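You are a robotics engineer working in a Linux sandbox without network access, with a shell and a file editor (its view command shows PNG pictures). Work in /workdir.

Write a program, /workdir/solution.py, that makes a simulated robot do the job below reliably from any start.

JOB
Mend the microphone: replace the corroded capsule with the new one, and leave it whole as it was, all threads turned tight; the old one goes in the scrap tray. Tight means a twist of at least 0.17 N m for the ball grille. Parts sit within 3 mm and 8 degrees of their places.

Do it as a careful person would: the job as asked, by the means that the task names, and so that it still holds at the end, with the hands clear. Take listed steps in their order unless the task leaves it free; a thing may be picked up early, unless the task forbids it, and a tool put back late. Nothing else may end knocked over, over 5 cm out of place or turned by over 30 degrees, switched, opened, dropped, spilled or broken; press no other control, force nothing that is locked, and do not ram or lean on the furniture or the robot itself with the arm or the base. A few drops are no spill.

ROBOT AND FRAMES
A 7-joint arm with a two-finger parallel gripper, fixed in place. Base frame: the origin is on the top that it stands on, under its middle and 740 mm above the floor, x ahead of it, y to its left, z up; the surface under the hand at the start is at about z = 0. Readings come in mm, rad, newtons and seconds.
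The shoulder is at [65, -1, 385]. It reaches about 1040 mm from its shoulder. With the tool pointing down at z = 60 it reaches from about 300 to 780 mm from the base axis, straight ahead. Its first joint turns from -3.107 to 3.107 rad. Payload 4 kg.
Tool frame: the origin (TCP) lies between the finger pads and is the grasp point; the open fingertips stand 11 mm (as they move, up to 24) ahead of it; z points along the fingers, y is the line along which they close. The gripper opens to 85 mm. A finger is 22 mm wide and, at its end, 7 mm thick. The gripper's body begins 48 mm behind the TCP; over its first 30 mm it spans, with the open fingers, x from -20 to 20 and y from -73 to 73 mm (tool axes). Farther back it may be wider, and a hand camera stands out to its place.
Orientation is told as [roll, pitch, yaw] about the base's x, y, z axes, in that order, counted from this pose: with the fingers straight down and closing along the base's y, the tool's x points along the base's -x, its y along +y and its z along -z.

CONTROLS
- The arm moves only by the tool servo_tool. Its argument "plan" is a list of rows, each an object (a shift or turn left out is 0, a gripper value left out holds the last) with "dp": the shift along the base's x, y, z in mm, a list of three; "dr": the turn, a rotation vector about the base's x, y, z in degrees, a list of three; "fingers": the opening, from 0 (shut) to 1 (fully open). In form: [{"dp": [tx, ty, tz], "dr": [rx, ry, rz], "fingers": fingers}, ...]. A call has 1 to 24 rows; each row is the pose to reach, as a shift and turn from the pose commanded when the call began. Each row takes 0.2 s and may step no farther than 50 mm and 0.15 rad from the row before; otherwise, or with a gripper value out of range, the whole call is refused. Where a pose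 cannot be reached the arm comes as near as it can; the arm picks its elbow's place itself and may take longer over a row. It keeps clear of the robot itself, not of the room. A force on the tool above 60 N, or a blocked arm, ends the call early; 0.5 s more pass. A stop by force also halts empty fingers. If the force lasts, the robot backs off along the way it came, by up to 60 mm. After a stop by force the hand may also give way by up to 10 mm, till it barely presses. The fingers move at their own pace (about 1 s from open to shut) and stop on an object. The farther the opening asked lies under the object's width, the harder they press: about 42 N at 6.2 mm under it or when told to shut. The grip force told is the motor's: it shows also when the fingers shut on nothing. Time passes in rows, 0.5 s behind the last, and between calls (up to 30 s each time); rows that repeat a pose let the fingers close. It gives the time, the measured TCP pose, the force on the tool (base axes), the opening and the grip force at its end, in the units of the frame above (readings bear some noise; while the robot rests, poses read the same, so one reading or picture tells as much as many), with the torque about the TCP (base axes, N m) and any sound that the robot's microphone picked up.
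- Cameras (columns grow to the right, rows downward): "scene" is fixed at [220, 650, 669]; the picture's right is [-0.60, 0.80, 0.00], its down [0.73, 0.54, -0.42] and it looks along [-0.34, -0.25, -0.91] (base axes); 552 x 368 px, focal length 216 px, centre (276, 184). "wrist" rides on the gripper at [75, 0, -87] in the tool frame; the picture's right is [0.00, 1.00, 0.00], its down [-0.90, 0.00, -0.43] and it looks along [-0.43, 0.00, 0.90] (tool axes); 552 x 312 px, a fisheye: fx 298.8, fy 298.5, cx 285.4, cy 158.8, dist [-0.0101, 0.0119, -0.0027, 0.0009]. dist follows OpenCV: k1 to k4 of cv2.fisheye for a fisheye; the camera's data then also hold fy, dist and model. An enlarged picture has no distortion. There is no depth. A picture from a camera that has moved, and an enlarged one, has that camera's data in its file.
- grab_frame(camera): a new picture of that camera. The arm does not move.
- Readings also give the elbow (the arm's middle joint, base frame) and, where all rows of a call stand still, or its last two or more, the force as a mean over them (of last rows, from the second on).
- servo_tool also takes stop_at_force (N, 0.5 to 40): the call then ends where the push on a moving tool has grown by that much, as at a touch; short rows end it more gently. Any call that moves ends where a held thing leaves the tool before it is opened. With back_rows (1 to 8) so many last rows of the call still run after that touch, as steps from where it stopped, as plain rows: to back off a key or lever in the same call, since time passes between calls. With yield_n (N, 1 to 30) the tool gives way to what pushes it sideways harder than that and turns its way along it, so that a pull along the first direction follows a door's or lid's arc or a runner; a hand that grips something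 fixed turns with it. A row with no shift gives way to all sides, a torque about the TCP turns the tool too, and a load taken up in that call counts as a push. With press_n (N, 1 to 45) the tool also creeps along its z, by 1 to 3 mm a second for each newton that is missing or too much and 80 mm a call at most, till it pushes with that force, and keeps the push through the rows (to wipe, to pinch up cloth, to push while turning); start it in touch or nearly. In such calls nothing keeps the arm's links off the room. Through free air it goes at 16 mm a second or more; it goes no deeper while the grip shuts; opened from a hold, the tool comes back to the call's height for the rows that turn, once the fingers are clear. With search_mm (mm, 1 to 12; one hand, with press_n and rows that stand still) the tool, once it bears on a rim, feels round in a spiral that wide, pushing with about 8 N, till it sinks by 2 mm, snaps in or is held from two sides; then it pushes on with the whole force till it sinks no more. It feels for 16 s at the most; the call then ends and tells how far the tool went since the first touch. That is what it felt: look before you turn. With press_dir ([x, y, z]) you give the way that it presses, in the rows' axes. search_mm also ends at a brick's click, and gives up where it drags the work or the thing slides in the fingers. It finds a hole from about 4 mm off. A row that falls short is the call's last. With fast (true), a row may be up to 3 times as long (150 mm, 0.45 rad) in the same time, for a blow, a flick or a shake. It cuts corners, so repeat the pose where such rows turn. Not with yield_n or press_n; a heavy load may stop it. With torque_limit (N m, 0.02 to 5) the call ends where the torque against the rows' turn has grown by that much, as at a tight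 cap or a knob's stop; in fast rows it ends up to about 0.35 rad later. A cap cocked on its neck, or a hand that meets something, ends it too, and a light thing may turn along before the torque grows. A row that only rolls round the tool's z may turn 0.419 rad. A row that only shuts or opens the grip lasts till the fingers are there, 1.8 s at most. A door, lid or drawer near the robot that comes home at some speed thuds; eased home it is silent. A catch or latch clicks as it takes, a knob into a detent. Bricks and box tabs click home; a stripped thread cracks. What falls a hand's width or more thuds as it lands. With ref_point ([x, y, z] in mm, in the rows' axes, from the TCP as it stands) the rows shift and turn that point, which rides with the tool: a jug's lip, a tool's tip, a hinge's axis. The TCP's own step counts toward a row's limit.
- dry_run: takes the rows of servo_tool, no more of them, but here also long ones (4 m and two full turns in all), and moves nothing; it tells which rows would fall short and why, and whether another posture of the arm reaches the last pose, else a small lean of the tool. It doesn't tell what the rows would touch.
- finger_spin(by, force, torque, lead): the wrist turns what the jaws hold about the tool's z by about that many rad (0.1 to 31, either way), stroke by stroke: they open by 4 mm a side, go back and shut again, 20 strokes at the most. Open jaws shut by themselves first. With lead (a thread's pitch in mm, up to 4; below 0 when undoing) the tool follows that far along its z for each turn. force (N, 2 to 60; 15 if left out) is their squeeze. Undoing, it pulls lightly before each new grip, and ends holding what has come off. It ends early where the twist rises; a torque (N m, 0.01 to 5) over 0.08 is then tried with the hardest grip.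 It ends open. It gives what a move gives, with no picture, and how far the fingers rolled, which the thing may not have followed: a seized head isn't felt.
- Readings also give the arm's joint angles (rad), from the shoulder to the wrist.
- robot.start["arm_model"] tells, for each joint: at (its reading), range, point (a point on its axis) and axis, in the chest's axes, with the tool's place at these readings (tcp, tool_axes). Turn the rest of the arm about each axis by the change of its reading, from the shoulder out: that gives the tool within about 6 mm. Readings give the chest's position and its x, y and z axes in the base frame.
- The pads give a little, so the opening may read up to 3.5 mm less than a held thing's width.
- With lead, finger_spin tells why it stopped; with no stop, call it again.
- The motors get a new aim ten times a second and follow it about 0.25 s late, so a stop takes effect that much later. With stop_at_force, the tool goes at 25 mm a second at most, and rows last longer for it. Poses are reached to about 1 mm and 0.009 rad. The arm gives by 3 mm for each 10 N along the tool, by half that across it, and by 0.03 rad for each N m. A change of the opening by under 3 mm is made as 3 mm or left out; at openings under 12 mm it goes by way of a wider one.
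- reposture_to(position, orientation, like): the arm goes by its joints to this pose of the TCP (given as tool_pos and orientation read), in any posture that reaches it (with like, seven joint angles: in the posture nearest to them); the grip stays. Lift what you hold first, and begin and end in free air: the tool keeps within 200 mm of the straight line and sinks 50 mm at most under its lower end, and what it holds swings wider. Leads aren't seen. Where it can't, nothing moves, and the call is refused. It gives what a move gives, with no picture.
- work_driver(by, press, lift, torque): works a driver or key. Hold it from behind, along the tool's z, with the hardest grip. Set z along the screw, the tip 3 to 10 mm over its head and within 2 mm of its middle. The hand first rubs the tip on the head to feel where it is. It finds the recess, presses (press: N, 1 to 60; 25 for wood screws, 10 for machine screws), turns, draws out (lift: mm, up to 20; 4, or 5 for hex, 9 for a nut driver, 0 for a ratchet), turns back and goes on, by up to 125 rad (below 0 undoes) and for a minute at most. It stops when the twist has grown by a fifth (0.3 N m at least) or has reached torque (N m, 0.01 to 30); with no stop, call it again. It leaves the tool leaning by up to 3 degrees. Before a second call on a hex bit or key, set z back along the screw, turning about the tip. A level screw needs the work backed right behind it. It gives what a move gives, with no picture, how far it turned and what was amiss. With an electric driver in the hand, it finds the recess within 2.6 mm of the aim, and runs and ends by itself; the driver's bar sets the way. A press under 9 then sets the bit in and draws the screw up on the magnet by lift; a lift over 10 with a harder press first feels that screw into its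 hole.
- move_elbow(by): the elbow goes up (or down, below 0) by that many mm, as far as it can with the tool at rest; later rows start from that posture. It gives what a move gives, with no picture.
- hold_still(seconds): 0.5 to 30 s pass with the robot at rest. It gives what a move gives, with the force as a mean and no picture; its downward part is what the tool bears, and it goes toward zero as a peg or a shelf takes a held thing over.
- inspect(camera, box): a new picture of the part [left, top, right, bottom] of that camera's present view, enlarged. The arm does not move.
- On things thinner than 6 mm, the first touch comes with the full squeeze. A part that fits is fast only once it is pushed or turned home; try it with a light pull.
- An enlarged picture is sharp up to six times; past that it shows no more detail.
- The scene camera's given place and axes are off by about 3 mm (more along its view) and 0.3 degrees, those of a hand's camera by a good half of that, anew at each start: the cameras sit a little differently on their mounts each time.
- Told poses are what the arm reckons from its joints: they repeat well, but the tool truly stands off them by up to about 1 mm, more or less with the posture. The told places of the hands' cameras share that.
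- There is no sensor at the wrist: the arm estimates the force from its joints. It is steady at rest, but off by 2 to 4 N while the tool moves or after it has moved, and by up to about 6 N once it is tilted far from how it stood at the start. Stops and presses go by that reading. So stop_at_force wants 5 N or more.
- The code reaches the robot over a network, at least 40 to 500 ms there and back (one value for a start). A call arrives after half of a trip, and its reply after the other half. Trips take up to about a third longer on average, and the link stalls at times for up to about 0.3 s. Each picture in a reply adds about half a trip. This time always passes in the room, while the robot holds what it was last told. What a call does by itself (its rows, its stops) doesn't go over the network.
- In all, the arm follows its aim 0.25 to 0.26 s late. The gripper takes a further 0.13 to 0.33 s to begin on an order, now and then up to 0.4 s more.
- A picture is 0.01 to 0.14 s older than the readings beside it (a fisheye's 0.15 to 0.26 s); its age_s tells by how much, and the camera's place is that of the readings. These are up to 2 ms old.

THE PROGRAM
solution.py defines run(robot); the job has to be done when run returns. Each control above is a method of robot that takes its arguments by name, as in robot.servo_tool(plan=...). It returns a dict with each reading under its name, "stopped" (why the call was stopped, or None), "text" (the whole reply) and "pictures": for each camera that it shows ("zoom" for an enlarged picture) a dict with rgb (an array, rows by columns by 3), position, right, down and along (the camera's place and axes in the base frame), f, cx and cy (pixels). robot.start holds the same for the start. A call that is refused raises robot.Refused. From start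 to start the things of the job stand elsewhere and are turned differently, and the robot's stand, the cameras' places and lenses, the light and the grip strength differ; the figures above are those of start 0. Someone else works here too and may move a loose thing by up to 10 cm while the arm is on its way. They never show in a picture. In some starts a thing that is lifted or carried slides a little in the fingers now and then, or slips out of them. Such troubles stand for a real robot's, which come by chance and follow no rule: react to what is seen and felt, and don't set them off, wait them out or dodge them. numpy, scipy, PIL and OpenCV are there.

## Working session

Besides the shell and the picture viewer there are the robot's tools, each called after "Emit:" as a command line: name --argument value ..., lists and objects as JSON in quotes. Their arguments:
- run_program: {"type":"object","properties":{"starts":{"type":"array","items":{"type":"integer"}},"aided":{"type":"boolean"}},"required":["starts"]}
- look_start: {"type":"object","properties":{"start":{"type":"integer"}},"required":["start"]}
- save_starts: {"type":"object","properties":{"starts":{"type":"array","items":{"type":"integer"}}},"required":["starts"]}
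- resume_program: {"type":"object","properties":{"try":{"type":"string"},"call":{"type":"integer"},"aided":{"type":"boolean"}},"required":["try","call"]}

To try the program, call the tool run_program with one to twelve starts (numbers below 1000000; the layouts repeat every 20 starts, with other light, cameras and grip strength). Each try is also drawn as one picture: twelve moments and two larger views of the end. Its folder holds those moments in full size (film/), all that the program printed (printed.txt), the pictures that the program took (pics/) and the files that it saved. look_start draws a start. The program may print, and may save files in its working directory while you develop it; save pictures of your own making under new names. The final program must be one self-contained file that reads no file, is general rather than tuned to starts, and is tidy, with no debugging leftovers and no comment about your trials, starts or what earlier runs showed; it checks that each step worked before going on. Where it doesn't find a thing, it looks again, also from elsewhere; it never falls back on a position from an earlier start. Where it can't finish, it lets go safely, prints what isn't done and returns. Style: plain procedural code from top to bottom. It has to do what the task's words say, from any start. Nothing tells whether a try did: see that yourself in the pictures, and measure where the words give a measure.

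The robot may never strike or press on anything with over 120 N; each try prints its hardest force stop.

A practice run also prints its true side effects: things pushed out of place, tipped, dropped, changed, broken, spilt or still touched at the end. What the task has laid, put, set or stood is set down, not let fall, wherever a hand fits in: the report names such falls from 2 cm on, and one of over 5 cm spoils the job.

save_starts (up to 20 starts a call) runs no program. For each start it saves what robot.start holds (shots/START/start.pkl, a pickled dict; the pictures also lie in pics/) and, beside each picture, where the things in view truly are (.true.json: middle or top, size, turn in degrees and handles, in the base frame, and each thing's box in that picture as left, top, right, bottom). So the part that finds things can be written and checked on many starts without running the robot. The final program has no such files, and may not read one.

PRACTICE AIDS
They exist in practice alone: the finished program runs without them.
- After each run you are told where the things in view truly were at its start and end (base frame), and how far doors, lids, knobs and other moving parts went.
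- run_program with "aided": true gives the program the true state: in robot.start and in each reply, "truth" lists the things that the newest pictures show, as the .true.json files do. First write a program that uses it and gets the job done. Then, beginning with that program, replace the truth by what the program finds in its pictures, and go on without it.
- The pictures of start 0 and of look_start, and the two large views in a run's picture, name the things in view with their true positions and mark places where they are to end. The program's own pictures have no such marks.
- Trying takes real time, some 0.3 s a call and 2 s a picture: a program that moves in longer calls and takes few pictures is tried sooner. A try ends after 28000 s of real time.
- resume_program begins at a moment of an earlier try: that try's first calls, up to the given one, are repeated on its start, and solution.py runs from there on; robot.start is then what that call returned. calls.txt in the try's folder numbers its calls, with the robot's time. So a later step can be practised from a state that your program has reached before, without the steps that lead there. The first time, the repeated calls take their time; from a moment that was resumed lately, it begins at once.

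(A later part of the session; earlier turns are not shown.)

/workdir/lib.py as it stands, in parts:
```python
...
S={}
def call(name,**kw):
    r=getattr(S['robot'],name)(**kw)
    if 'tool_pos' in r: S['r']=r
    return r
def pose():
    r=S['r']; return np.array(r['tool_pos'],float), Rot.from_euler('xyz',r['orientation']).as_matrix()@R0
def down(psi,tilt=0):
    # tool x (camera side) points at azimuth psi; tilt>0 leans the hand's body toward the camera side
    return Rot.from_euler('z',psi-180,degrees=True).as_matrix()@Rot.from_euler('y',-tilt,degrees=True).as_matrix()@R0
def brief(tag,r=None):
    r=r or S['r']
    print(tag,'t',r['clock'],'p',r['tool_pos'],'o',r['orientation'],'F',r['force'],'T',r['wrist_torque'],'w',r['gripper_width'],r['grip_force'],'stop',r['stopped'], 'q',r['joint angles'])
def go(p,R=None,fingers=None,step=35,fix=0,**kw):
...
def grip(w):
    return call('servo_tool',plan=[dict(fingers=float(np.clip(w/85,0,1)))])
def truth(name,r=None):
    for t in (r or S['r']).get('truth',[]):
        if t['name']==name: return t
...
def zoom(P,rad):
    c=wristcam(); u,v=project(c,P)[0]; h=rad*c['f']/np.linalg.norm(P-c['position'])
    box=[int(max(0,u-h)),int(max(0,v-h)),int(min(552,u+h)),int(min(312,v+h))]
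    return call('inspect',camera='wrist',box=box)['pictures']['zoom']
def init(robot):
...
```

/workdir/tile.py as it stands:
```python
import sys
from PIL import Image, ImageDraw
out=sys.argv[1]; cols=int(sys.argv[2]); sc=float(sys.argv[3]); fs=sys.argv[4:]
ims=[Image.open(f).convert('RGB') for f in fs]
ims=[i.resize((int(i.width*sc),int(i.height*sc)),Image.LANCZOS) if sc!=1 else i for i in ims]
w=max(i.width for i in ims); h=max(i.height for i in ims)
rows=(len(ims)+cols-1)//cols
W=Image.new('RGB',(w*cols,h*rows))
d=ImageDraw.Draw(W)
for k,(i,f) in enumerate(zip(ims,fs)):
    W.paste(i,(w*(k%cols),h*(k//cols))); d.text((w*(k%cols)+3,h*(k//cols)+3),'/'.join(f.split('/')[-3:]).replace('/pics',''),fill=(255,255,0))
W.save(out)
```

Emit:
run_program --starts '[0]' --aided true

```text
start 0: the program ran to its end; ended at 13 s after 11 calls; force stops 0; side effects: none; picture: runs/004_start0/film.png
truly, at the start (base frame, mm): new capsule middle [223.0, 393.0, 12.0], turned -44.0 degrees; ball grille middle [100.0, 570.0, 145.0], turned -90.0 degrees; scrap tray top [191.0, 823.0, 4.0], turned -87.0 degrees
truly, at the end (base frame, mm): new capsule middle [223.0, 393.0, 12.0], turned -44.0 degrees; ball grille middle [100.0, 570.0, 145.0], turned -90.0 degrees; scrap tray top [191.0, 823.0, 4.0], turned -87.0 degrees; scrap tray middle [191.0, 823.0, 11.0], turned -87.0 degrees; leaflet middle [427.0, 701.0, 133.0], turned -94.0 degrees
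above t 1.8 p [100.3, 570.2, 299.2] o [0.0, 0.002, -0.176] F [-0.7, -0.7, -0.3] T [0.31, -0.19, 0.0] w 85.0 0.0 stop None q [1.51, 0.703, 0.026, 1.182, -0.019, 1.257, 1.482]
side t 5.8 p [43.0, 579.4, 225.8] o [-0.004, -0.965, -0.173] F [1.1, -0.9, -2.1] T [0.02, -0.26, 0.07] w 85.0 0.0 stop None q [1.883, 1.229, -0.284, 0.787, 0.997, 1.833, 0.806]
side t 7.1 p [43.9, 580.4, 185.4] o [0.0, -0.962, -0.174] F [1.7, -0.4, -2.2] T [-0.07, -0.31, -0.14] w 85.0 0.1 stop None q [1.883, 1.288, -0.278, 0.785, 0.993, 1.785, 0.766]
above t 13.3 p [99.0, 569.5, 229.5] o [0.0, 0.001, -0.18] F [0.0, 1.6, 1.3] T [-0.15, -0.17, 0.08] w 85.0 0.0 stop None q [1.152, 0.89, -0.716, 1.271, 0.581, 1.187, 1.068]
```

```bash
cd /workdir; python3 tile.py /tmp/t.png 2 1 runs/004_start0/pics/0[01][1-9]*.png; cat runs/004_start0/calls.txt
```

```text
1 1.8 s servo_tool
2 5.8 s servo_tool
3 5.9 s grab_frame
4 7.1 s servo_tool
5 7.2 s inspect
6 7.4 s inspect
7 8.9 s servo_tool
8 11.3 s servo_tool
9 12.3 s servo_tool
10 13.3 s servo_tool
11 13.4 s inspect
```

View /tmp/t.png

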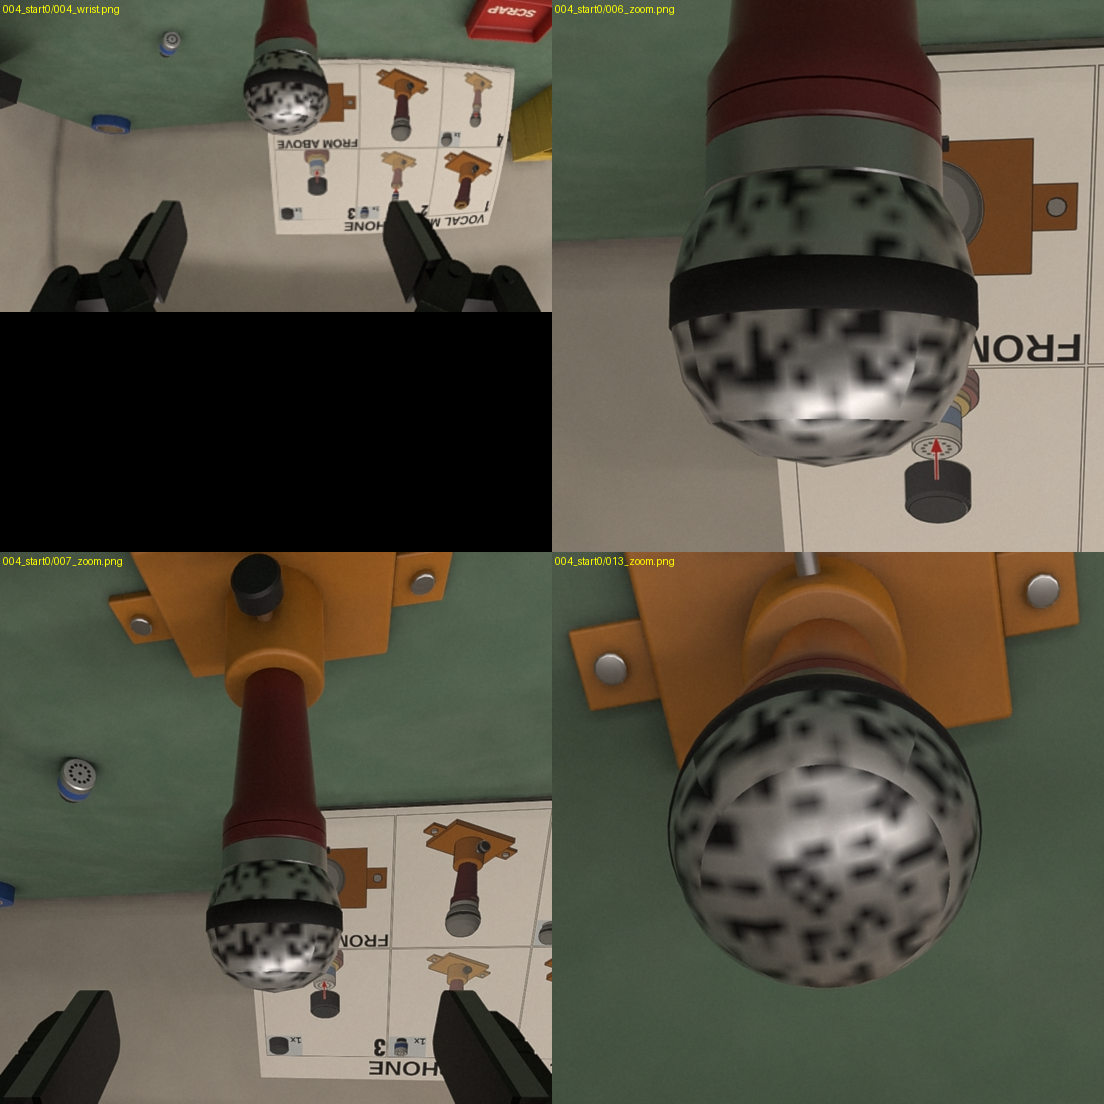

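```bash
cd /workdir; cat > m.py <<'EOF'
def run(robot):
    init(robot)
    M=np.array([100,570,0.])
    az=80
    R=down(az+90)
    go(M+[0,0,230],R)
    brief('above')
    for i in range(2):
        call('servo_tool',plan=[{}]); brief('still')
    for d in ([0.3,0,0],[0.3,0,0],[0.3,0,0],[0,0.3,0],[0,0.3,0],[0,0.3,0],[-0.9,-0.9,0]):
        call('servo_tool',plan=[dict(dp=d)]*2); brief(str(d))
    go(M+[0,0,147],R)
    brief('at')
    call('servo_tool',plan=[{}]*3); brief('still')
    grip(0); brief('grip')
    r=call('finger_spin',by=-6.3,force=40,lead=-1.0); print(r['text'])
    print(truth('ball grille',call('grab_frame',camera='wrist')))
    r=call('finger_spin',by=-25,force=20,lead=-1.0); print(r['text'])
    print(truth('ball grille',call('grab_frame',camera='wrist')))
EOF
cat lib.py m.py > solution.py
```

```text
(no output)
```

Emit:
run_program --starts '[0]' --aided true

```text
start 0: the program ran to its end; ended at 144 s after 17 calls; force stops 0; side effects: mic grille is still touched; picture: runs/005_start0/film.png
truly, at the start (base frame, mm): new capsule middle [223.0, 393.0, 12.0], turned -44.0 degrees; ball grille middle [100.0, 570.0, 145.0], turned -90.0 degrees; scrap tray top [191.0, 823.0, 4.0], turned -87.0 degrees
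truly, at the end (base frame, mm): new capsule middle [223.0, 393.0, 12.0], turned -44.0 degrees; ball grille middle [101.0, 571.0, 154.0], turned 26.0 degrees; scrap tray top [191.0, 823.0, 4.0], turned -87.0 degrees; scrap tray middle [191.0, 823.0, 11.0], turned -87.0 degrees; leaflet middle [427.0, 701.0, 133.0], turned -94.0 degrees
0.0 stop None q [1.506, 0.77, 0.016, 1.292, -0.01, 1.079, 1.478]
[0, 0.3, 0] t 7.7 p [101.8, 569.8, 229.7] o [0.002, -0.002, -0.174] F [-0.3, 0.0, -0.6] T [0.05, -0.09, 0.11] w 85.0 0.0 stop None q [1.504, 0.771, 0.014, 1.288, -0.01, 1.08, 1.478]
[0, 0.3, 0] t 8.7 p [101.0, 570.9, 229.7] o [0.002, -0.002, -0.173] F [0.1, 0.4, -0.1] T [0.06, -0.03, 0.14] w 85.0 0.0 stop None q [1.506, 0.773, 0.014, 1.285, -0.01, 1.082, 1.478]
[0, 0.3, 0] t 9.7 p [101.1, 570.9, 229.8] o [0.002, -0.002, -0.173] F [0.1, 0.6, -0.2] T [0.04, -0.03, 0.14] w 85.0 0.1 stop None q [1.504, 0.773, 0.014, 1.285, -0.01, 1.082, 1.478]
[-0.9, -0.9, 0] t 10.7 p [100.1, 570.2, 229.5] o [0.002, -0.002, -0.173] F [0.2, 0.7, 0.4] T [0.02, 0.02, 0.14] w 85.0 0.1 stop None q [1.506, 0.771, 0.014, 1.288, -0.01, 1.08, 1.477]
at t 12.1 p [100.2, 569.5, 147.4] o [0.002, -0.002, -0.173] F [-0.6, 0.9, -0.3] T [0.01, -0.16, 0.07] w 85.0 0.0 stop None q [1.51, 0.88, 0.019, 1.363, -0.017, 0.897, 1.482]
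still t 13.3 p [100.3, 569.7, 147.6] o [0.002, -0.002, -0.173] F [-0.7, 0.8, -0.3] T [0.02, -0.17, 0.07] w 85.0 0.0 stop None q [1.51, 0.88, 0.019, 1.363, -0.017, 0.897, 1.482]
grip t 15.6 p [100.0, 569.7, 147.9] o [-0.003, 0.004, -0.174] F [-0.7, -0.4, 0.2] T [0.24, -0.14, 0.07] w 50.8 40.0 stop None q [1.504, 0.883, 0.014, 1.356, -0.019, 0.906, 1.485]
clock: 67.7
tool_pos: [100.3, 569.6, 149.3]
orientation: [-0.014, 0.005, -0.162]
force: [-0.5, -0.2, -0.6]
mean force: [-0.55, -0.2, -0.57]
wrist_torque: [0.11, -0.06, -0.06]
gripper_width: 74.9
grip_force: 0.0
joint angles: [1.337, 0.915, -0.302, 1.332, 0.286, 0.951, 1.283]
elbow: [143.0, 321.9, 642.9]
chest position: [-0.1, -0.1, 384.8]
chest axes: [[1.0, 0.0, 0.0], [0.0, 1.0, 0.0], [0.0, 0.0, 1.0]]
fingers rolled: -6.301
strokes: 5
{'name': 'ball grille', 'centre': [100.0, 570.0, 146.0], 'size': [52.0, 52.0, 54.0], 'yaw': -85.0, 'tilt': 0, 'foot_top_z': [119.0, 173.0]}
clock: 143.8
tool_pos: [101.4, 570.4, 158.3]
orientation: [-0.001, 0.012, 1.76]
force: [-0.3, 0.1, -0.6]
wrist_torque: [0.26, 0.15, 0.07]
gripper_width: 50.0
grip_force: 41.0
joint angles: [1.079, 1.075, -0.909, 1.312, 0.857, 1.169, 2.84]
elbow: [240.8, 320.1, 589.0]
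chest position: [-0.1, -0.1, 384.8]
chest axes: [[1.0, 0.0, 0.0], [0.0, 1.0, 0.0], [0.0, 0.0, 1.0]]
fingers rolled: -14.486
strokes: 6
stopped: it has come off its thread and is still held
{'name': 'ball grille', 'centre': [101.0, 571.0, 154.0], 'size': [52.0, 52.0, 54.0], 'yaw': 26.0, 'tilt': 1, 'foot_top_z': [126.0, 181.0]}
```

```bash
cd /workdir; d=$(ls -d runs/* | tail -1); cat $d/printed.txt | cut -c1-260; cat $d/calls.txt | tail -8
```

```text
above t 2.1 p [100.1, 570.3, 229.5] o [0.002, -0.002, -0.174] F [-0.2, -1.3, -0.5] T [0.28, -0.07, 0.14] w 85.0 0.0 stop None q [1.506, 0.771, 0.016, 1.288, -0.01, 1.082, 1.477]
still t 2.9 p [100.1, 570.2, 229.7] o [0.002, -0.002, -0.173] F [0.0, -1.2, -0.6] T [0.27, -0.05, 0.14] w 85.0 0.1 stop None q [1.506, 0.771, 0.016, 1.288, -0.01, 1.08, 1.477]
still t 3.7 p [100.1, 570.2, 229.6] o [0.002, -0.002, -0.173] F [-0.1, -1.2, -0.6] T [0.27, -0.06, 0.14] w 85.0 0.0 stop None q [1.506, 0.771, 0.016, 1.288, -0.01, 1.08, 1.477]
[0.3, 0, 0] t 4.7 p [100.1, 570.2, 229.6] o [0.002, -0.002, -0.173] F [-0.1, -1.1, -0.6] T [0.26, -0.07, 0.14] w 85.0 0.0 stop None q [1.506, 0.771, 0.016, 1.288, -0.01, 1.08, 1.477]
[0.3, 0, 0] t 5.8 p [100.1, 570.2, 229.6] o [0.002, -0.002, -0.173] F [-0.1, -1.1, -0.6] T [0.26, -0.07, 0.13] w 85.0 0.0 stop None q [1.506, 0.771, 0.016, 1.288, -0.01, 1.08, 1.477]
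[0.3, 0, 0] t 6.7 p [100.9, 569.3, 229.6] o [0.002, -0.002, -0.174] F [-0.3, -0.1, 0.0] T [0.07, -0.09, 0.11] w 85.0 0.0 stop None q [1.506, 0.77, 0.016, 1.292, -0.01, 1.079, 1.478]
[0, 0.3, 0] t 7.7 p [101.8, 569.8, 229.7] o [0.002, -0.002, -0.174] F [-0.3, 0.0, -0.6] T [0.05, -0.09, 0.11] w 85.0 0.0 stop None q [1.504, 0.771, 0.014, 1.288, -0.01, 1.08, 1.478]
[0, 0.3, 0] t 8.7 p [101.0, 570.9, 229.7] o [0.002, -0.002, -0.173] F [0.1, 0.4, -0.1] T [0.06, -0.03, 0.14] w 85.0 0.0 stop None q [1.506, 0.773, 0.014, 1.285, -0.01, 1.082, 1.478]
[0, 0.3, 0] t 9.7 p [101.1, 570.9, 229.8] o [0.002, -0.002, -0.173] F [0.1, 0.6, -0.2] T [0.04, -0.03, 0.14] w 85.0 0.1 stop None q [1.504, 0.773, 0.014, 1.285, -0.01, 1.082, 1.478]
[-0.9, -0.9, 0] t 10.7 p [100.1, 570.2, 229.5] o [0.002, -0.002, -0.173] F [0.2, 0.7, 0.4] T [0.02, 0.02, 0.14] w 85.0 0.1 stop None q [1.506, 0.771, 0.014, 1.288, -0.01, 1.08, 1.477]
at t 12.1 p [100.2, 569.5, 147.4] o [0.002, -0.002, -0.173] F [-0.6, 0.9, -0.3] T [0.01, -0.16, 0.07] w 85.0 0.0 stop None q [1.51, 0.88, 0.019, 1.363, -0.017, 0.897, 1.482]
still t 13.3 p [100.3, 569.7, 147.6] o [0.002, -0.002, -0.173] F [-0.7, 0.8, -0.3] T [0.02, -0.17, 0.07] w 85.0 0.0 stop None q [1.51, 0.88, 0.019, 1.363, -0.017, 0.897, 1.482]
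grip t 15.6 p [100.0, 569.7, 147.9] o [-0.003, 0.004, -0.174] F [-0.7, -0.4, 0.2] T [0.24, -0.14, 0.07] w 50.8 40.0 stop None q [1.504, 0.883, 0.014, 1.356, -0.019, 0.906, 1.485]
clock: 67.7
tool_pos: [100.3, 569.6, 149.3]
orientation: [-0.014, 0.005, -0.162]
force: [-0.5, -0.2, -0.6]
mean force: [-0.55, -0.2, -0.57]
wrist_torque: [0.11, -0.06, -0.06]
gripper_width: 74.9
grip_force: 0.0
joint angles: [1.337, 0.915, -0.302, 1.332, 0.286, 0.951, 1.283]
elbow: [143.0, 321.9, 642.9]
chest position: [-0.1, -0.1, 384.8]
chest axes: [[1.0, 0.0, 0.0], [0.0, 1.0, 0.0], [0.0, 0.0, 1.0]]
fingers rolled: -6.301
strokes: 5
{'name': 'ball grille', 'centre': [100.0, 570.0, 146.0], 'size': [52.0, 52.0, 54.0], 'yaw': -85.0, 'tilt': 0, 'foot_top_z': [119.0, 173.0]}
clock: 143.8
tool_pos: [101.4, 570.4, 158.3]
orientation: [-0.001, 0.012, 1.76]
force: [-0.3, 0.1, -0.6]
wrist_torque: [0.26, 0.15, 0.07]
gripper_width: 50.0
grip_force: 41.0
joint angles: [1.079, 1.075, -0.909, 1.312, 0.857, 1.169, 2.84]
elbow: [240.8, 320.1, 589.0]
chest position: [-0.1, -0.1, 384.8]
chest axes: [[1.0, 0.0, 0.0], [0.0, 1.0, 0.0], [0.0, 0.0, 1.0]]
fingers rolled: -14.486
strokes: 6
stopped: it has come off its thread and is still held
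{'name': 'ball grille', 'centre': [101.0, 571.0, 154.0], 'size': [52.0, 52.0, 54.0], 'yaw': 26.0, 'tilt': 1, 'foot_top_z': [126.0, 181.0]}
10 10.7 s servo_tool
11 12.1 s servo_tool
12 13.3 s servo_tool
13 15.6 s servo_tool
14 67.7 s finger_spin
15 67.8 s grab_frame
16 143.8 s finger_spin
17 143.9 s grab_frame
```

```bash
cd /workdir; cat > m.py <<'EOF'
def look(tag):
    r=call('grab_frame',camera='wrist')
    for t in r['truth']:
        if t['name'] not in('leaflet','scrap tray'): print(tag,t)
def run(robot):
    S['robot']=robot
    r=robot.hold_still(seconds=0.5); robot.start.update(r); init(robot)
    M=np.array([100,570,0.])
    az=80
    p,R=pose()
    zoom(p,45)
    go(p+[0,0,70],step=15); brief('lift'); look('lift')
    R=down(az+90)
    go([-30,520,228],R); brief('over')
    go([-30,520,45],R)
    go([-30,520,20],R,stop_at_force=6); brief('down'); look('down')
    grip(85)
    go([-30,520,228],R); look('up')
    r=call('move_elbow',by=200); brief('elbow')
    R=down(az+90,55)
    go(M+[0,0,245]-R[:,2]*70,R)
    go(M+[0,0,135]-R[:,2]*70,R)
    brief('side'); look('side')
    zoom(M+[0,0,135],35)
    go(M+[0,0,260],R)
    go(M+[0,0,200],down(az+90))
    brief('above')
    zoom(M+[0,0,140],35)
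EOF
cat lib.py m.py > solution.py
```

```text
(no output)
```

Emit:
resume_program --try "005_start0" --call 16 --aided true

```text
start 0: the program ran to its end; ended at 170 s after 20 calls; force stops 0; side effects: none; picture: runs/006_start0/film.png
truly, at the start (base frame, mm): new capsule middle [223.0, 393.0, 12.0], turned -44.0 degrees; ball grille middle [100.0, 570.0, 145.0], turned -90.0 degrees; scrap tray top [191.0, 823.0, 4.0], turned -87.0 degrees
truly, at the end (base frame, mm): pop filter middle [100.0, 570.0, 143.0], turned -90.0 degrees; new capsule middle [223.0, 393.0, 12.0], turned -44.0 degrees; ball grille middle [-30.0, 520.0, 27.0], turned -85.0 degrees; scrap tray top [191.0, 823.0, 4.0], turned -87.0 degrees; scrap tray middle [191.0, 823.0, 11.0], turned -87.0 degrees; leaflet middle [427.0, 701.0, 133.0], turned -94.0 degrees
tilt': 1, 'foot_top_z': [196.0, 252.0]}
over t 151.1 p [-30.0, 520.2, 228.1] o [0.0, 0.002, -0.173] F [0.7, 1.1, 0.2] T [0.08, 0.13, -0.11] w 50.0 41.6 stop None q [1.44, 0.752, -0.527, 1.459, 0.407, 1.04, 0.913]
STOP stopped in row 1: the force on the tool changed by as much as was asked; the commanded pose now lies on the row's line, as far along as the tool got
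down t 154.6 p [-29.8, 519.8, 31.9] o [0.0, -0.005, -0.173] F [-0.6, 0.2, 1.8] T [0.03, -0.19, 0.1] w 50.0 40.9 stop stopped in row 1: the force on the tool changed by as much as was asked; the commanded pose now lies on the row's line, as far along as the tool got q [1.525, 1.065, -0.375, 1.541, 0.569, 0.648, 0.784]
down {'name': 'new capsule', 'centre': [223.0, 393.0, 12.0], 'size': [24.0, 24.0, 37.0], 'yaw': -44.0, 'tilt': 90, 'foot_top_z': [0.0, 24.0]}
down {'name': 'ball grille', 'centre': [-30.0, 520.0, 27.0], 'size': [52.0, 52.0, 54.0], 'yaw': -85.0, 'tilt': 1, 'foot_top_z': [0.0, 55.0]}
up {'name': 'pop filter', 'centre': [100.0, 570.0, 143.0], 'size': [33.0, 33.0, 24.0], 'yaw': -90.0, 'tilt': 0, 'foot_top_z': [131.0, 155.0]}
up {'name': 'new capsule', 'centre': [223.0, 393.0, 12.0], 'size': [24.0, 24.0, 37.0], 'yaw': -44.0, 'tilt': 90, 'foot_top_z': [0.0, 24.0]}
up {'name': 'ball grille', 'centre': [-30.0, 520.0, 27.0], 'size': [52.0, 52.0, 54.0], 'yaw': -85.0, 'tilt': 0, 'foot_top_z': [0.0, 54.0]}
elbow t 160.0 p [-30.5, 520.3, 228.0] o [0.0, 0.003, -0.171] F [-0.1, -1.2, -0.4] T [0.23, 0.19, -0.02] w 84.7 0.1 stop None q [1.62, 0.698, -0.202, 1.466, 0.152, 0.993, 1.11]
side t 165.1 p [43.6, 579.4, 174.5] o [0.004, -0.962, -0.175] F [1.5, -0.6, -2.6] T [0.11, -0.35, -0.26] w 84.7 0.1 stop None q [1.894, 1.297, -0.243, 0.796, 0.965, 1.758, 0.757]
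side {'name': 'pop filter', 'centre': [100.0, 570.0, 143.0], 'size': [33.0, 33.0, 24.0], 'yaw': -90.0, 'tilt': 0, 'foot_top_z': [131.0, 155.0]}
side {'name': 'new capsule', 'centre': [223.0, 393.0, 12.0], 'size': [24.0, 24.0, 37.0], 'yaw': -44.0, 'tilt': 90, 'foot_top_z': [0.0, 24.0]}
side {'name': 'ball grille', 'centre': [-30.0, 520.0, 27.0], 'size': [52.0, 52.0, 54.0], 'yaw': -85.0, 'tilt': 0, 'foot_top_z': [0.0, 54.0]}
side {'name': 'corroded capsule', 'centre': [100.0, 570.0, 131.0], 'size': [24.0, 24.0, 37.0], 'yaw': -90.0, 'tilt': 0, 'foot_top_z': [112.0, 149.0]}
above t 169.4 p [100.6, 570.4, 199.2] o [-0.003, 0.0, -0.178] F [1.0, -0.1, -0.5] T [0.08, 0.31, -0.15] w 84.7 0.1 stop None q [1.166, 0.923, -0.674, 1.295, 0.583, 1.124, 1.068]
```

```bash
cd /workdir; d=$(ls -d runs/* | tail -1); cat $d/printed.txt | cut -c1-260; cat $d/calls.txt | tail -8; python3 tile.py /tmp/t.png 3 1 $d/pics/*zoom.png
```

```text
lift t 147.1 p [100.7, 570.0, 228.5] o [-0.002, 0.012, 1.759] F [-1.7, -1.0, -1.2] T [0.27, -0.28, -0.31] w 50.0 41.0 stop None q [1.072, 0.986, -0.958, 1.248, 0.789, 1.3, 2.889]
lift {'name': 'pop filter', 'centre': [100.0, 570.0, 143.0], 'size': [33.0, 33.0, 24.0], 'yaw': -90.0, 'tilt': 0, 'foot_top_z': [131.0, 155.0]}
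lift {'name': 'new capsule', 'centre': [223.0, 393.0, 12.0], 'size': [24.0, 24.0, 37.0], 'yaw': -44.0, 'tilt': 90, 'foot_top_z': [0.0, 24.0]}
lift {'name': 'ball grille', 'centre': [100.0, 570.0, 224.0], 'size': [52.0, 52.0, 54.0], 'yaw': 26.0, 'tilt': 1, 'foot_top_z': [196.0, 252.0]}
over t 151.1 p [-30.0, 520.2, 228.1] o [0.0, 0.002, -0.173] F [0.7, 1.1, 0.2] T [0.08, 0.13, -0.11] w 50.0 41.6 stop None q [1.44, 0.752, -0.527, 1.459, 0.407, 1.04, 0.913]
STOP stopped in row 1: the force on the tool changed by as much as was asked; the commanded pose now lies on the row's line, as far along as the tool got
down t 154.6 p [-29.8, 519.8, 31.9] o [0.0, -0.005, -0.173] F [-0.6, 0.2, 1.8] T [0.03, -0.19, 0.1] w 50.0 40.9 stop stopped in row 1: the force on the tool changed by as much as was asked; the commanded pose now lies on the row's line, as far along as the too
down {'name': 'new capsule', 'centre': [223.0, 393.0, 12.0], 'size': [24.0, 24.0, 37.0], 'yaw': -44.0, 'tilt': 90, 'foot_top_z': [0.0, 24.0]}
down {'name': 'ball grille', 'centre': [-30.0, 520.0, 27.0], 'size': [52.0, 52.0, 54.0], 'yaw': -85.0, 'tilt': 1, 'foot_top_z': [0.0, 55.0]}
up {'name': 'pop filter', 'centre': [100.0, 570.0, 143.0], 'size': [33.0, 33.0, 24.0], 'yaw': -90.0, 'tilt': 0, 'foot_top_z': [131.0, 155.0]}
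up {'name': 'new capsule', 'centre': [223.0, 393.0, 12.0], 'size': [24.0, 24.0, 37.0], 'yaw': -44.0, 'tilt': 90, 'foot_top_z': [0.0, 24.0]}
up {'name': 'ball grille', 'centre': [-30.0, 520.0, 27.0], 'size': [52.0, 52.0, 54.0], 'yaw': -85.0, 'tilt': 0, 'foot_top_z': [0.0, 54.0]}
elbow t 160.0 p [-30.5, 520.3, 228.0] o [0.0, 0.003, -0.171] F [-0.1, -1.2, -0.4] T [0.23, 0.19, -0.02] w 84.7 0.1 stop None q [1.62, 0.698, -0.202, 1.466, 0.152, 0.993, 1.11]
side t 165.1 p [43.6, 579.4, 174.5] o [0.004, -0.962, -0.175] F [1.5, -0.6, -2.6] T [0.11, -0.35, -0.26] w 84.7 0.1 stop None q [1.894, 1.297, -0.243, 0.796, 0.965, 1.758, 0.757]
side {'name': 'pop filter', 'centre': [100.0, 570.0, 143.0], 'size': [33.0, 33.0, 24.0], 'yaw': -90.0, 'tilt': 0, 'foot_top_z': [131.0, 155.0]}
side {'name': 'new capsule', 'centre': [223.0, 393.0, 12.0], 'size': [24.0, 24.0, 37.0], 'yaw': -44.0, 'tilt': 90, 'foot_top_z': [0.0, 24.0]}
side {'name': 'ball grille', 'centre': [-30.0, 520.0, 27.0], 'size': [52.0, 52.0, 54.0], 'yaw': -85.0, 'tilt': 0, 'foot_top_z': [0.0, 54.0]}
side {'name': 'corroded capsule', 'centre': [100.0, 570.0, 131.0], 'size': [24.0, 24.0, 37.0], 'yaw': -90.0, 'tilt': 0, 'foot_top_z': [112.0, 149.0]}
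above t 169.4 p [100.6, 570.4, 199.2] o [-0.003, 0.0, -0.178] F [1.0, -0.1, -0.5] T [0.08, 0.31, -0.15] w 84.7 0.1 stop None q [1.166, 0.923, -0.674, 1.295, 0.583, 1.124, 1.068]
29 160.0 s move_elbow
30 163.5 s servo_tool
31 165.1 s servo_tool
32 165.2 s grab_frame
33 165.3 s inspect
34 166.9 s servo_tool
35 169.4 s servo_tool
36 169.4 s inspect
```

View /tmp/t.png

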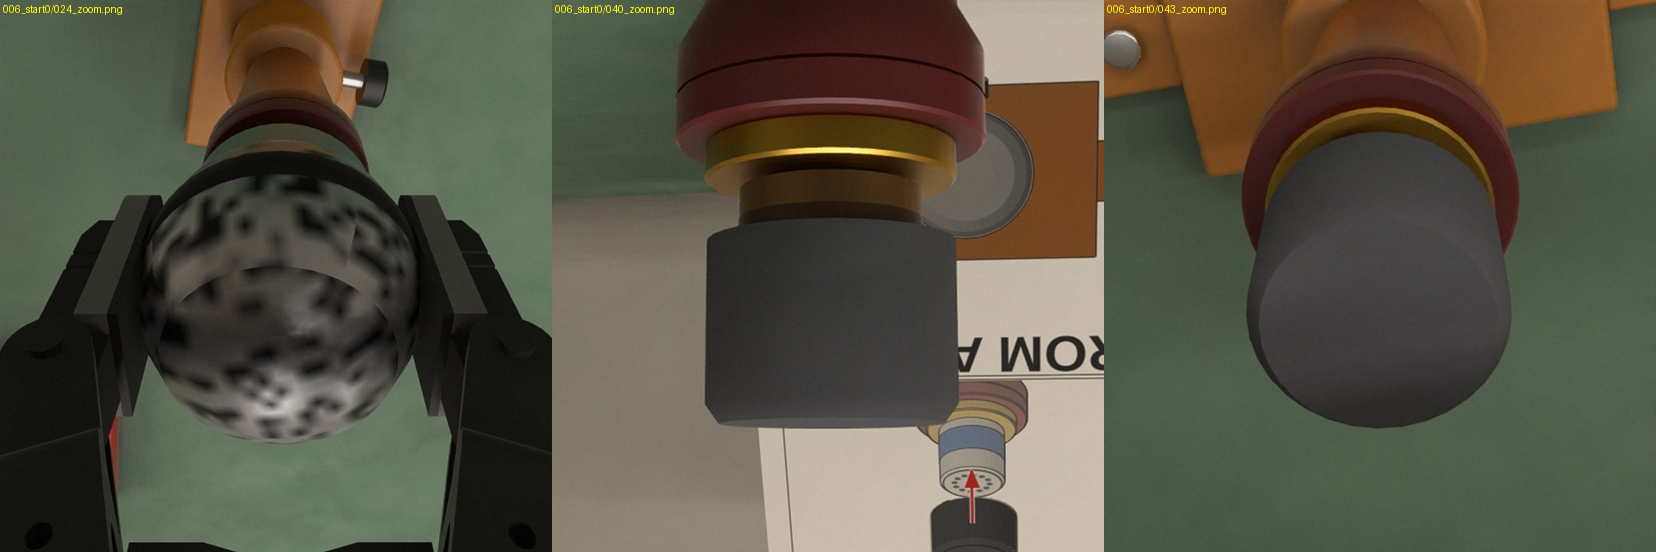

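```bash
cd /workdir; cat > m.py <<'EOF'
def look(tag):
    r=call('grab_frame',camera='wrist')
    for t in r['truth']:
        if t['name'] not in('leaflet','scrap tray','ball grille','new capsule'): print(tag,t)
def run(robot):
    S['robot']=robot
    r=robot.hold_still(seconds=0.5); robot.start.update(r); init(robot)
    M=np.array([100,570,0.])
    az=80
    R=down(az+90)
    go(M+[0,0,155],R,fingers=50/85); brief('at')
    for w in (36,31): grip(w); brief('g%d'%w)
    zoom(M+[0,0,145],35)
    for i in range(4):
        call('servo_tool',plan=[dict(dp=[0,0,3])]*2); brief('pull')
    look('pulled')
    go(M+[0,0,210],step=15); brief('lift'); look('lift')
    go([-30,600,210],R); go([-30,600,40],R)
    go([-30,600,15],R,stop_at_force=6); brief('down'); look('down')
    grip(55); brief('open')
    go([-30,600,210],R); look('up')
    go(M+[0,0,190],R)
    zoom(M+[0,0,135],35)
    go(M+[0,0,150],R); brief('at')
    grip(0); brief('grip')
    zoom(M+[0,0,140],35)
    for i in range(8):
        call('servo_tool',plan=[dict(dp=[0,0,2.5])]*2); brief('pull')
    look('pulled')
    go(M+[0,0,210],step=15); brief('lift'); look('lift')
    zoom(M+[0,0,195],35)
    go([191,800,210],R); go([191,800,60],R);  look('tray')
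    go([191,800,25],R,stop_at_force=6); brief('down'); look('down')
    grip(45); go([191,800,210],R); look('up')
    go(M+[0,0,210],R)
    go(M+[0,0,165],R)
    zoom(M+[0,0,122],25)
    go(M+[60,-10,190],R,fingers=1)
    zoom(M+[0,0,122],25)
EOF
cat lib.py m.py > solution.py
```

```text
(no output)
```

Emit:
resume_program --try "006_start0" --call 36 --aided true

```text
start 0: the program ran to its end; ended at 218 s after 50 calls; force stops 0; side effects: mic capsule old was dropped, not set down; picture: runs/007_start0/film.png
truly, at the start (base frame, mm): new capsule middle [223.0, 393.0, 12.0], turned -44.0 degrees; ball grille middle [100.0, 570.0, 145.0], turned -90.0 degrees; scrap tray top [191.0, 823.0, 4.0], turned -87.0 degrees
truly, at the end (base frame, mm): pop filter middle [-30.0, 601.0, 12.0], turned -88.0 degrees; new capsule middle [223.0, 393.0, 12.0], turned -44.0 degrees; ball grille middle [-30.0, 520.0, 27.0], turned -85.0 degrees; corroded capsule middle [10.0, 744.0, 12.0], turned 4.0 degrees; scrap tray top [194.0, 823.0, 4.0], turned -84.0 degrees; leaflet middle [427.0, 701.0, 133.0], turned -94.0 degrees; scrap tray middle [194.0, 823.0, 11.0], turned -84.0 degrees
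70.1, 162.4] o [0.005, -0.005, -0.173] F [-1.1, 0.9, -1.7] T [0.11, -0.11, -0.01] w 23.4 42.1 stop None q [1.192, 0.956, -0.618, 1.337, 0.592, 1.03, 1.056]
pull t 201.4 p [100.2, 570.6, 165.6] o [0.003, -0.005, -0.173] F [-1.0, -1.0, -2.2] T [0.35, -0.16, 0.0] w 23.4 42.0 stop None q [1.189, 0.953, -0.62, 1.333, 0.59, 1.037, 1.061]
pull t 202.4 p [99.4, 569.8, 167.6] o [0.003, -0.005, -0.173] F [-0.4, -1.5, -1.5] T [0.38, -0.01, -0.09] w 23.4 42.1 stop None q [1.19, 0.948, -0.621, 1.333, 0.588, 1.04, 1.059]
pull t 203.4 p [99.3, 570.0, 170.4] o [0.003, -0.005, -0.173] F [-0.9, -0.4, -2.8] T [0.18, -0.04, -0.16] w 23.4 42.0 stop None q [1.189, 0.944, -0.623, 1.332, 0.586, 1.045, 1.061]
pulled {'name': 'pop filter', 'centre': [-30.0, 601.0, 12.0], 'size': [33.0, 33.0, 24.0], 'yaw': -88.0, 'tilt': 0, 'foot_top_z': [0.0, 24.0]}
pulled {'name': 'corroded capsule', 'centre': [100.0, 570.0, 150.0], 'size': [24.0, 24.0, 37.0], 'yaw': -90.0, 'tilt': 1, 'foot_top_z': [132.0, 169.0]}
lift t 204.9 p [100.5, 570.8, 210.4] o [0.005, -0.005, -0.173] F [-0.8, -1.0, -0.7] T [0.1, -0.18, -0.04] w 23.4 41.4 stop None q [1.18, 0.895, -0.648, 1.292, 0.555, 1.127, 1.087]
lift {'name': 'pop filter', 'centre': [-30.0, 601.0, 12.0], 'size': [33.0, 33.0, 24.0], 'yaw': -88.0, 'tilt': 0, 'foot_top_z': [0.0, 24.0]}
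lift {'name': 'corroded capsule', 'centre': [101.0, 571.0, 190.0], 'size': [24.0, 24.0, 37.0], 'yaw': -90.0, 'tilt': 1, 'foot_top_z': [172.0, 209.0]}
tray {'name': 'pop filter', 'centre': [-30.0, 601.0, 12.0], 'size': [33.0, 33.0, 24.0], 'yaw': -88.0, 'tilt': 0, 'foot_top_z': [0.0, 24.0]}
tray {'name': 'corroded capsule', 'centre': [160.0, 722.0, 180.0], 'size': [24.0, 24.0, 37.0], 'yaw': -90.0, 'tilt': 1, 'foot_top_z': [161.0, 199.0]}
down t 209.6 p [161.4, 723.8, 188.7] o [0.016, -0.004, -0.181] F [-0.5, 0.7, -1.3] T [0.0, -0.03, 0.13] w 23.4 42.1 stop None q [1.428, 1.415, -0.569, 0.026, 0.569, 1.688, 1.518]
down {'name': 'pop filter', 'centre': [-30.0, 601.0, 12.0], 'size': [33.0, 33.0, 24.0], 'yaw': -88.0, 'tilt': 0, 'foot_top_z': [0.0, 24.0]}
down {'name': 'corroded capsule', 'centre': [162.0, 725.0, 169.0], 'size': [24.0, 24.0, 37.0], 'yaw': -90.0, 'tilt': 1, 'foot_top_z': [150.0, 188.0]}
up {'name': 'pop filter', 'centre': [-30.0, 601.0, 12.0], 'size': [33.0, 33.0, 24.0], 'yaw': -88.0, 'tilt': 0, 'foot_top_z': [0.0, 24.0]}
up {'name': 'corroded capsule', 'centre': [29.0, 745.0, 12.0], 'size': [24.0, 24.0, 37.0], 'yaw': -176.0, 'tilt': 90, 'foot_top_z': [0.0, 24.0]}
```

```bash
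cd /workdir; d=$(ls -d runs/* | tail -1); cat $d/printed.txt | sed 's/ q \[.*//' | cut -c1-200; cat $d/calls.txt | tail -3; python3 tile.py /tmp/t.png 3 1 $d/pics/*zoom.png
```

```text
at t 172.0 p [98.9, 569.7, 155.3] o [-0.004, 0.0, -0.176] F [-1.7, 0.5, 0.3] T [-0.13, -0.19, -0.02] w 50.0 0.0 stop None
g36 t 173.2 p [98.9, 569.6, 155.2] o [-0.003, 0.0, -0.168] F [-1.8, 0.5, 0.0] T [-0.16, -0.16, -0.04] w 36.0 0.0 stop None
g31 t 174.2 p [99.8, 570.5, 155.5] o [-0.003, 0.0, -0.168] F [-1.1, 1.1, -0.2] T [-0.24, -0.14, -0.04] w 31.8 4.6 stop None
pull t 175.3 p [99.9, 570.5, 158.4] o [-0.003, 0.0, -0.168] F [-1.5, 0.0, -1.4] T [-0.07, -0.12, -0.04] w 31.8 4.3 stop None
pull t 176.4 p [99.7, 570.1, 161.7] o [-0.003, 0.0, -0.168] F [-1.1, -0.1, -2.2] T [-0.05, -0.02, -0.02] w 31.8 3.6 stop None
pull t 177.4 p [99.7, 570.0, 164.2] o [-0.003, 0.0, -0.168] F [-1.5, -0.4, -1.6] T [0.03, 0.0, 0.07] w 31.8 3.8 stop None
pull t 178.4 p [99.9, 570.0, 167.1] o [-0.003, 0.0, -0.168] F [-0.4, -0.4, -1.2] T [0.08, 0.08, 0.09] w 31.8 4.0 stop None
pulled {'name': 'pop filter', 'centre': [100.0, 570.0, 155.0], 'size': [33.0, 33.0, 24.0], 'yaw': -90.0, 'tilt': 0, 'foot_top_z': [143.0, 167.0]}
pulled {'name': 'corroded capsule', 'centre': [100.0, 570.0, 131.0], 'size': [24.0, 24.0, 37.0], 'yaw': -90.0, 'tilt': 0, 'foot_top_z': [112.0, 149.0]}
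lift t 180.0 p [99.7, 570.0, 209.9] o [-0.003, 0.0, -0.168] F [-1.1, 0.0, -1.0] T [0.14, -0.04, -0.21] w 31.8 4.0 stop None
lift {'name': 'pop filter', 'centre': [100.0, 570.0, 198.0], 'size': [33.0, 33.0, 24.0], 'yaw': -90.0, 'tilt': 0, 'foot_top_z': [186.0, 210.0]}
lift {'name': 'corroded capsule', 'centre': [100.0, 570.0, 131.0], 'size': [24.0, 24.0, 37.0], 'yaw': -90.0, 'tilt': 0, 'foot_top_z': [112.0, 149.0]}
STOP stopped in row 2: the force on the tool changed by as much as was asked; the commanded pose now lies on the row's line, as far along as the tool got
down t 185.4 p [-30.1, 600.8, 22.9] o [-0.001, 0.0, -0.173] F [-0.5, -0.7, 1.5] T [0.12, 0.04, -0.03] w 31.1 1.2 stop stopped in row 2: the force on the tool changed by as much as was asked; the comma
down {'name': 'pop filter', 'centre': [-30.0, 601.0, 12.0], 'size': [33.0, 33.0, 24.0], 'yaw': -88.0, 'tilt': 0, 'foot_top_z': [0.0, 24.0]}
open t 186.8 p [-30.1, 600.8, 22.8] o [-0.001, 0.0, -0.173] F [-0.7, -0.3, 0.4] T [0.12, 0.04, -0.02] w 55.3 0.1 stop None
up {'name': 'pop filter', 'centre': [-30.0, 601.0, 12.0], 'size': [33.0, 33.0, 24.0], 'yaw': -88.0, 'tilt': 0, 'foot_top_z': [0.0, 24.0]}
up {'name': 'corroded capsule', 'centre': [100.0, 570.0, 131.0], 'size': [24.0, 24.0, 37.0], 'yaw': -90.0, 'tilt': 0, 'foot_top_z': [112.0, 149.0]}
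at t 191.9 p [99.3, 570.1, 150.3] o [0.003, -0.005, -0.173] F [0.9, -0.8, -0.9] T [0.21, 0.2, 0.1] w 55.3 0.1 stop None
grip t 193.7 p [99.4, 569.7, 150.5] o [0.003, -0.005, -0.173] F [0.6, -3.0, -0.3] T [0.14, 0.21, 0.11] w 23.4 41.8 stop None
pull t 194.9 p [99.4, 569.6, 150.5] o [0.001, -0.005, -0.173] F [-1.2, -2.4, -5.5] T [0.15, 0.22, 0.11] w 23.4 41.4 stop None
pull t 195.9 p [99.4, 569.6, 150.5] o [0.001, -0.003, -0.173] F [-1.7, -0.6, -12.2] T [0.22, 0.23, 0.12] w 23.4 41.9 stop None
pull t 196.9 p [99.4, 569.6, 150.5] o [0.001, -0.003, -0.173] F [-1.7, 0.7, -15.6] T [0.25, 0.23, 0.12] w 23.4 41.6 stop None
pull t 198.6 p [99.1, 570.2, 159.7] o [0.003, -0.005, -0.173] F [0.0, -0.1, -0.3] T [0.2, 0.09, 0.06] w 23.4 41.7 stop None
pull t 199.6 p [99.5, 570.1, 162.4] o [0.005, -0.005, -0.173] F [-1.1, 0.9, -1.7] T [0.11, -0.11, -0.01] w 23.4 42.1 stop None
pull t 201.4 p [100.2, 570.6, 165.6] o [0.003, -0.005, -0.173] F [-1.0, -1.0, -2.2] T [0.35, -0.16, 0.0] w 23.4 42.0 stop None
pull t 202.4 p [99.4, 569.8, 167.6] o [0.003, -0.005, -0.173] F [-0.4, -1.5, -1.5] T [0.38, -0.01, -0.09] w 23.4 42.1 stop None
pull t 203.4 p [99.3, 570.0, 170.4] o [0.003, -0.005, -0.173] F [-0.9, -0.4, -2.8] T [0.18, -0.04, -0.16] w 23.4 42.0 stop None
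pulled {'name': 'pop filter', 'centre': [-30.0, 601.0, 12.0], 'size': [33.0, 33.0, 24.0], 'yaw': -88.0, 'tilt': 0, 'foot_top_z': [0.0, 24.0]}
pulled {'name': 'corroded capsule', 'centre': [100.0, 570.0, 150.0], 'size': [24.0, 24.0, 37.0], 'yaw': -90.0, 'tilt': 1, 'foot_top_z': [132.0, 169.0]}
lift t 204.9 p [100.5, 570.8, 210.4] o [0.005, -0.005, -0.173] F [-0.8, -1.0, -0.7] T [0.1, -0.18, -0.04] w 23.4 41.4 stop None
lift {'name': 'pop filter', 'centre': [-30.0, 601.0, 12.0], 'size': [33.0, 33.0, 24.0], 'yaw': -88.0, 'tilt': 0, 'foot_top_z': [0.0, 24.0]}
lift {'name': 'corroded capsule', 'centre': [101.0, 571.0, 190.0], 'size': [24.0, 24.0, 37.0], 'yaw': -90.0, 'tilt': 1, 'foot_top_z': [172.0, 209.0]}
tray {'name': 'pop filter', 'centre': [-30.0, 601.0, 12.0], 'size': [33.0, 33.0, 24.0], 'yaw': -88.0, 'tilt': 0, 'foot_top_z': [0.0, 24.0]}
tray {'name': 'corroded capsule', 'centre': [160.0, 722.0, 180.0], 'size': [24.0, 24.0, 37.0], 'yaw': -90.0, 'tilt': 1, 'foot_top_z': [161.0, 199.0]}
down t 209.6 p [161.4, 723.8, 188.7] o [0.016, -0.004, -0.181] F [-0.5, 0.7, -1.3] T [0.0, -0.03, 0.13] w 23.4 42.1 stop None
down {'name': 'pop filter', 'centre': [-30.0, 601.0, 12.0], 'size': [33.0, 33.0, 24.0], 'yaw': -88.0, 'tilt': 0, 'foot_top_z': [0.0, 24.0]}
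down {'name': 'corroded capsule', 'centre': [162.0, 725.0, 169.0], 'size': [24.0, 24.0, 37.0], 'yaw': -90.0, 'tilt': 1, 'foot_top_z': [150.0, 188.0]}
up {'name': 'pop filter', 'centre': [-30.0, 601.0, 12.0], 'size': [33.0, 33.0, 24.0], 'yaw': -88.0, 'tilt': 0, 'foot_top_z': [0.0, 24.0]}
up {'name': 'corroded capsule', 'centre': [29.0, 745.0, 12.0], 'size': [24.0, 24.0, 37.0], 'yaw': -176.0, 'tilt': 90, 'foot_top_z': [0.0, 24.0]}
84 215.8 s inspect
85 217.6 s servo_tool
86 217.7 s inspect
```

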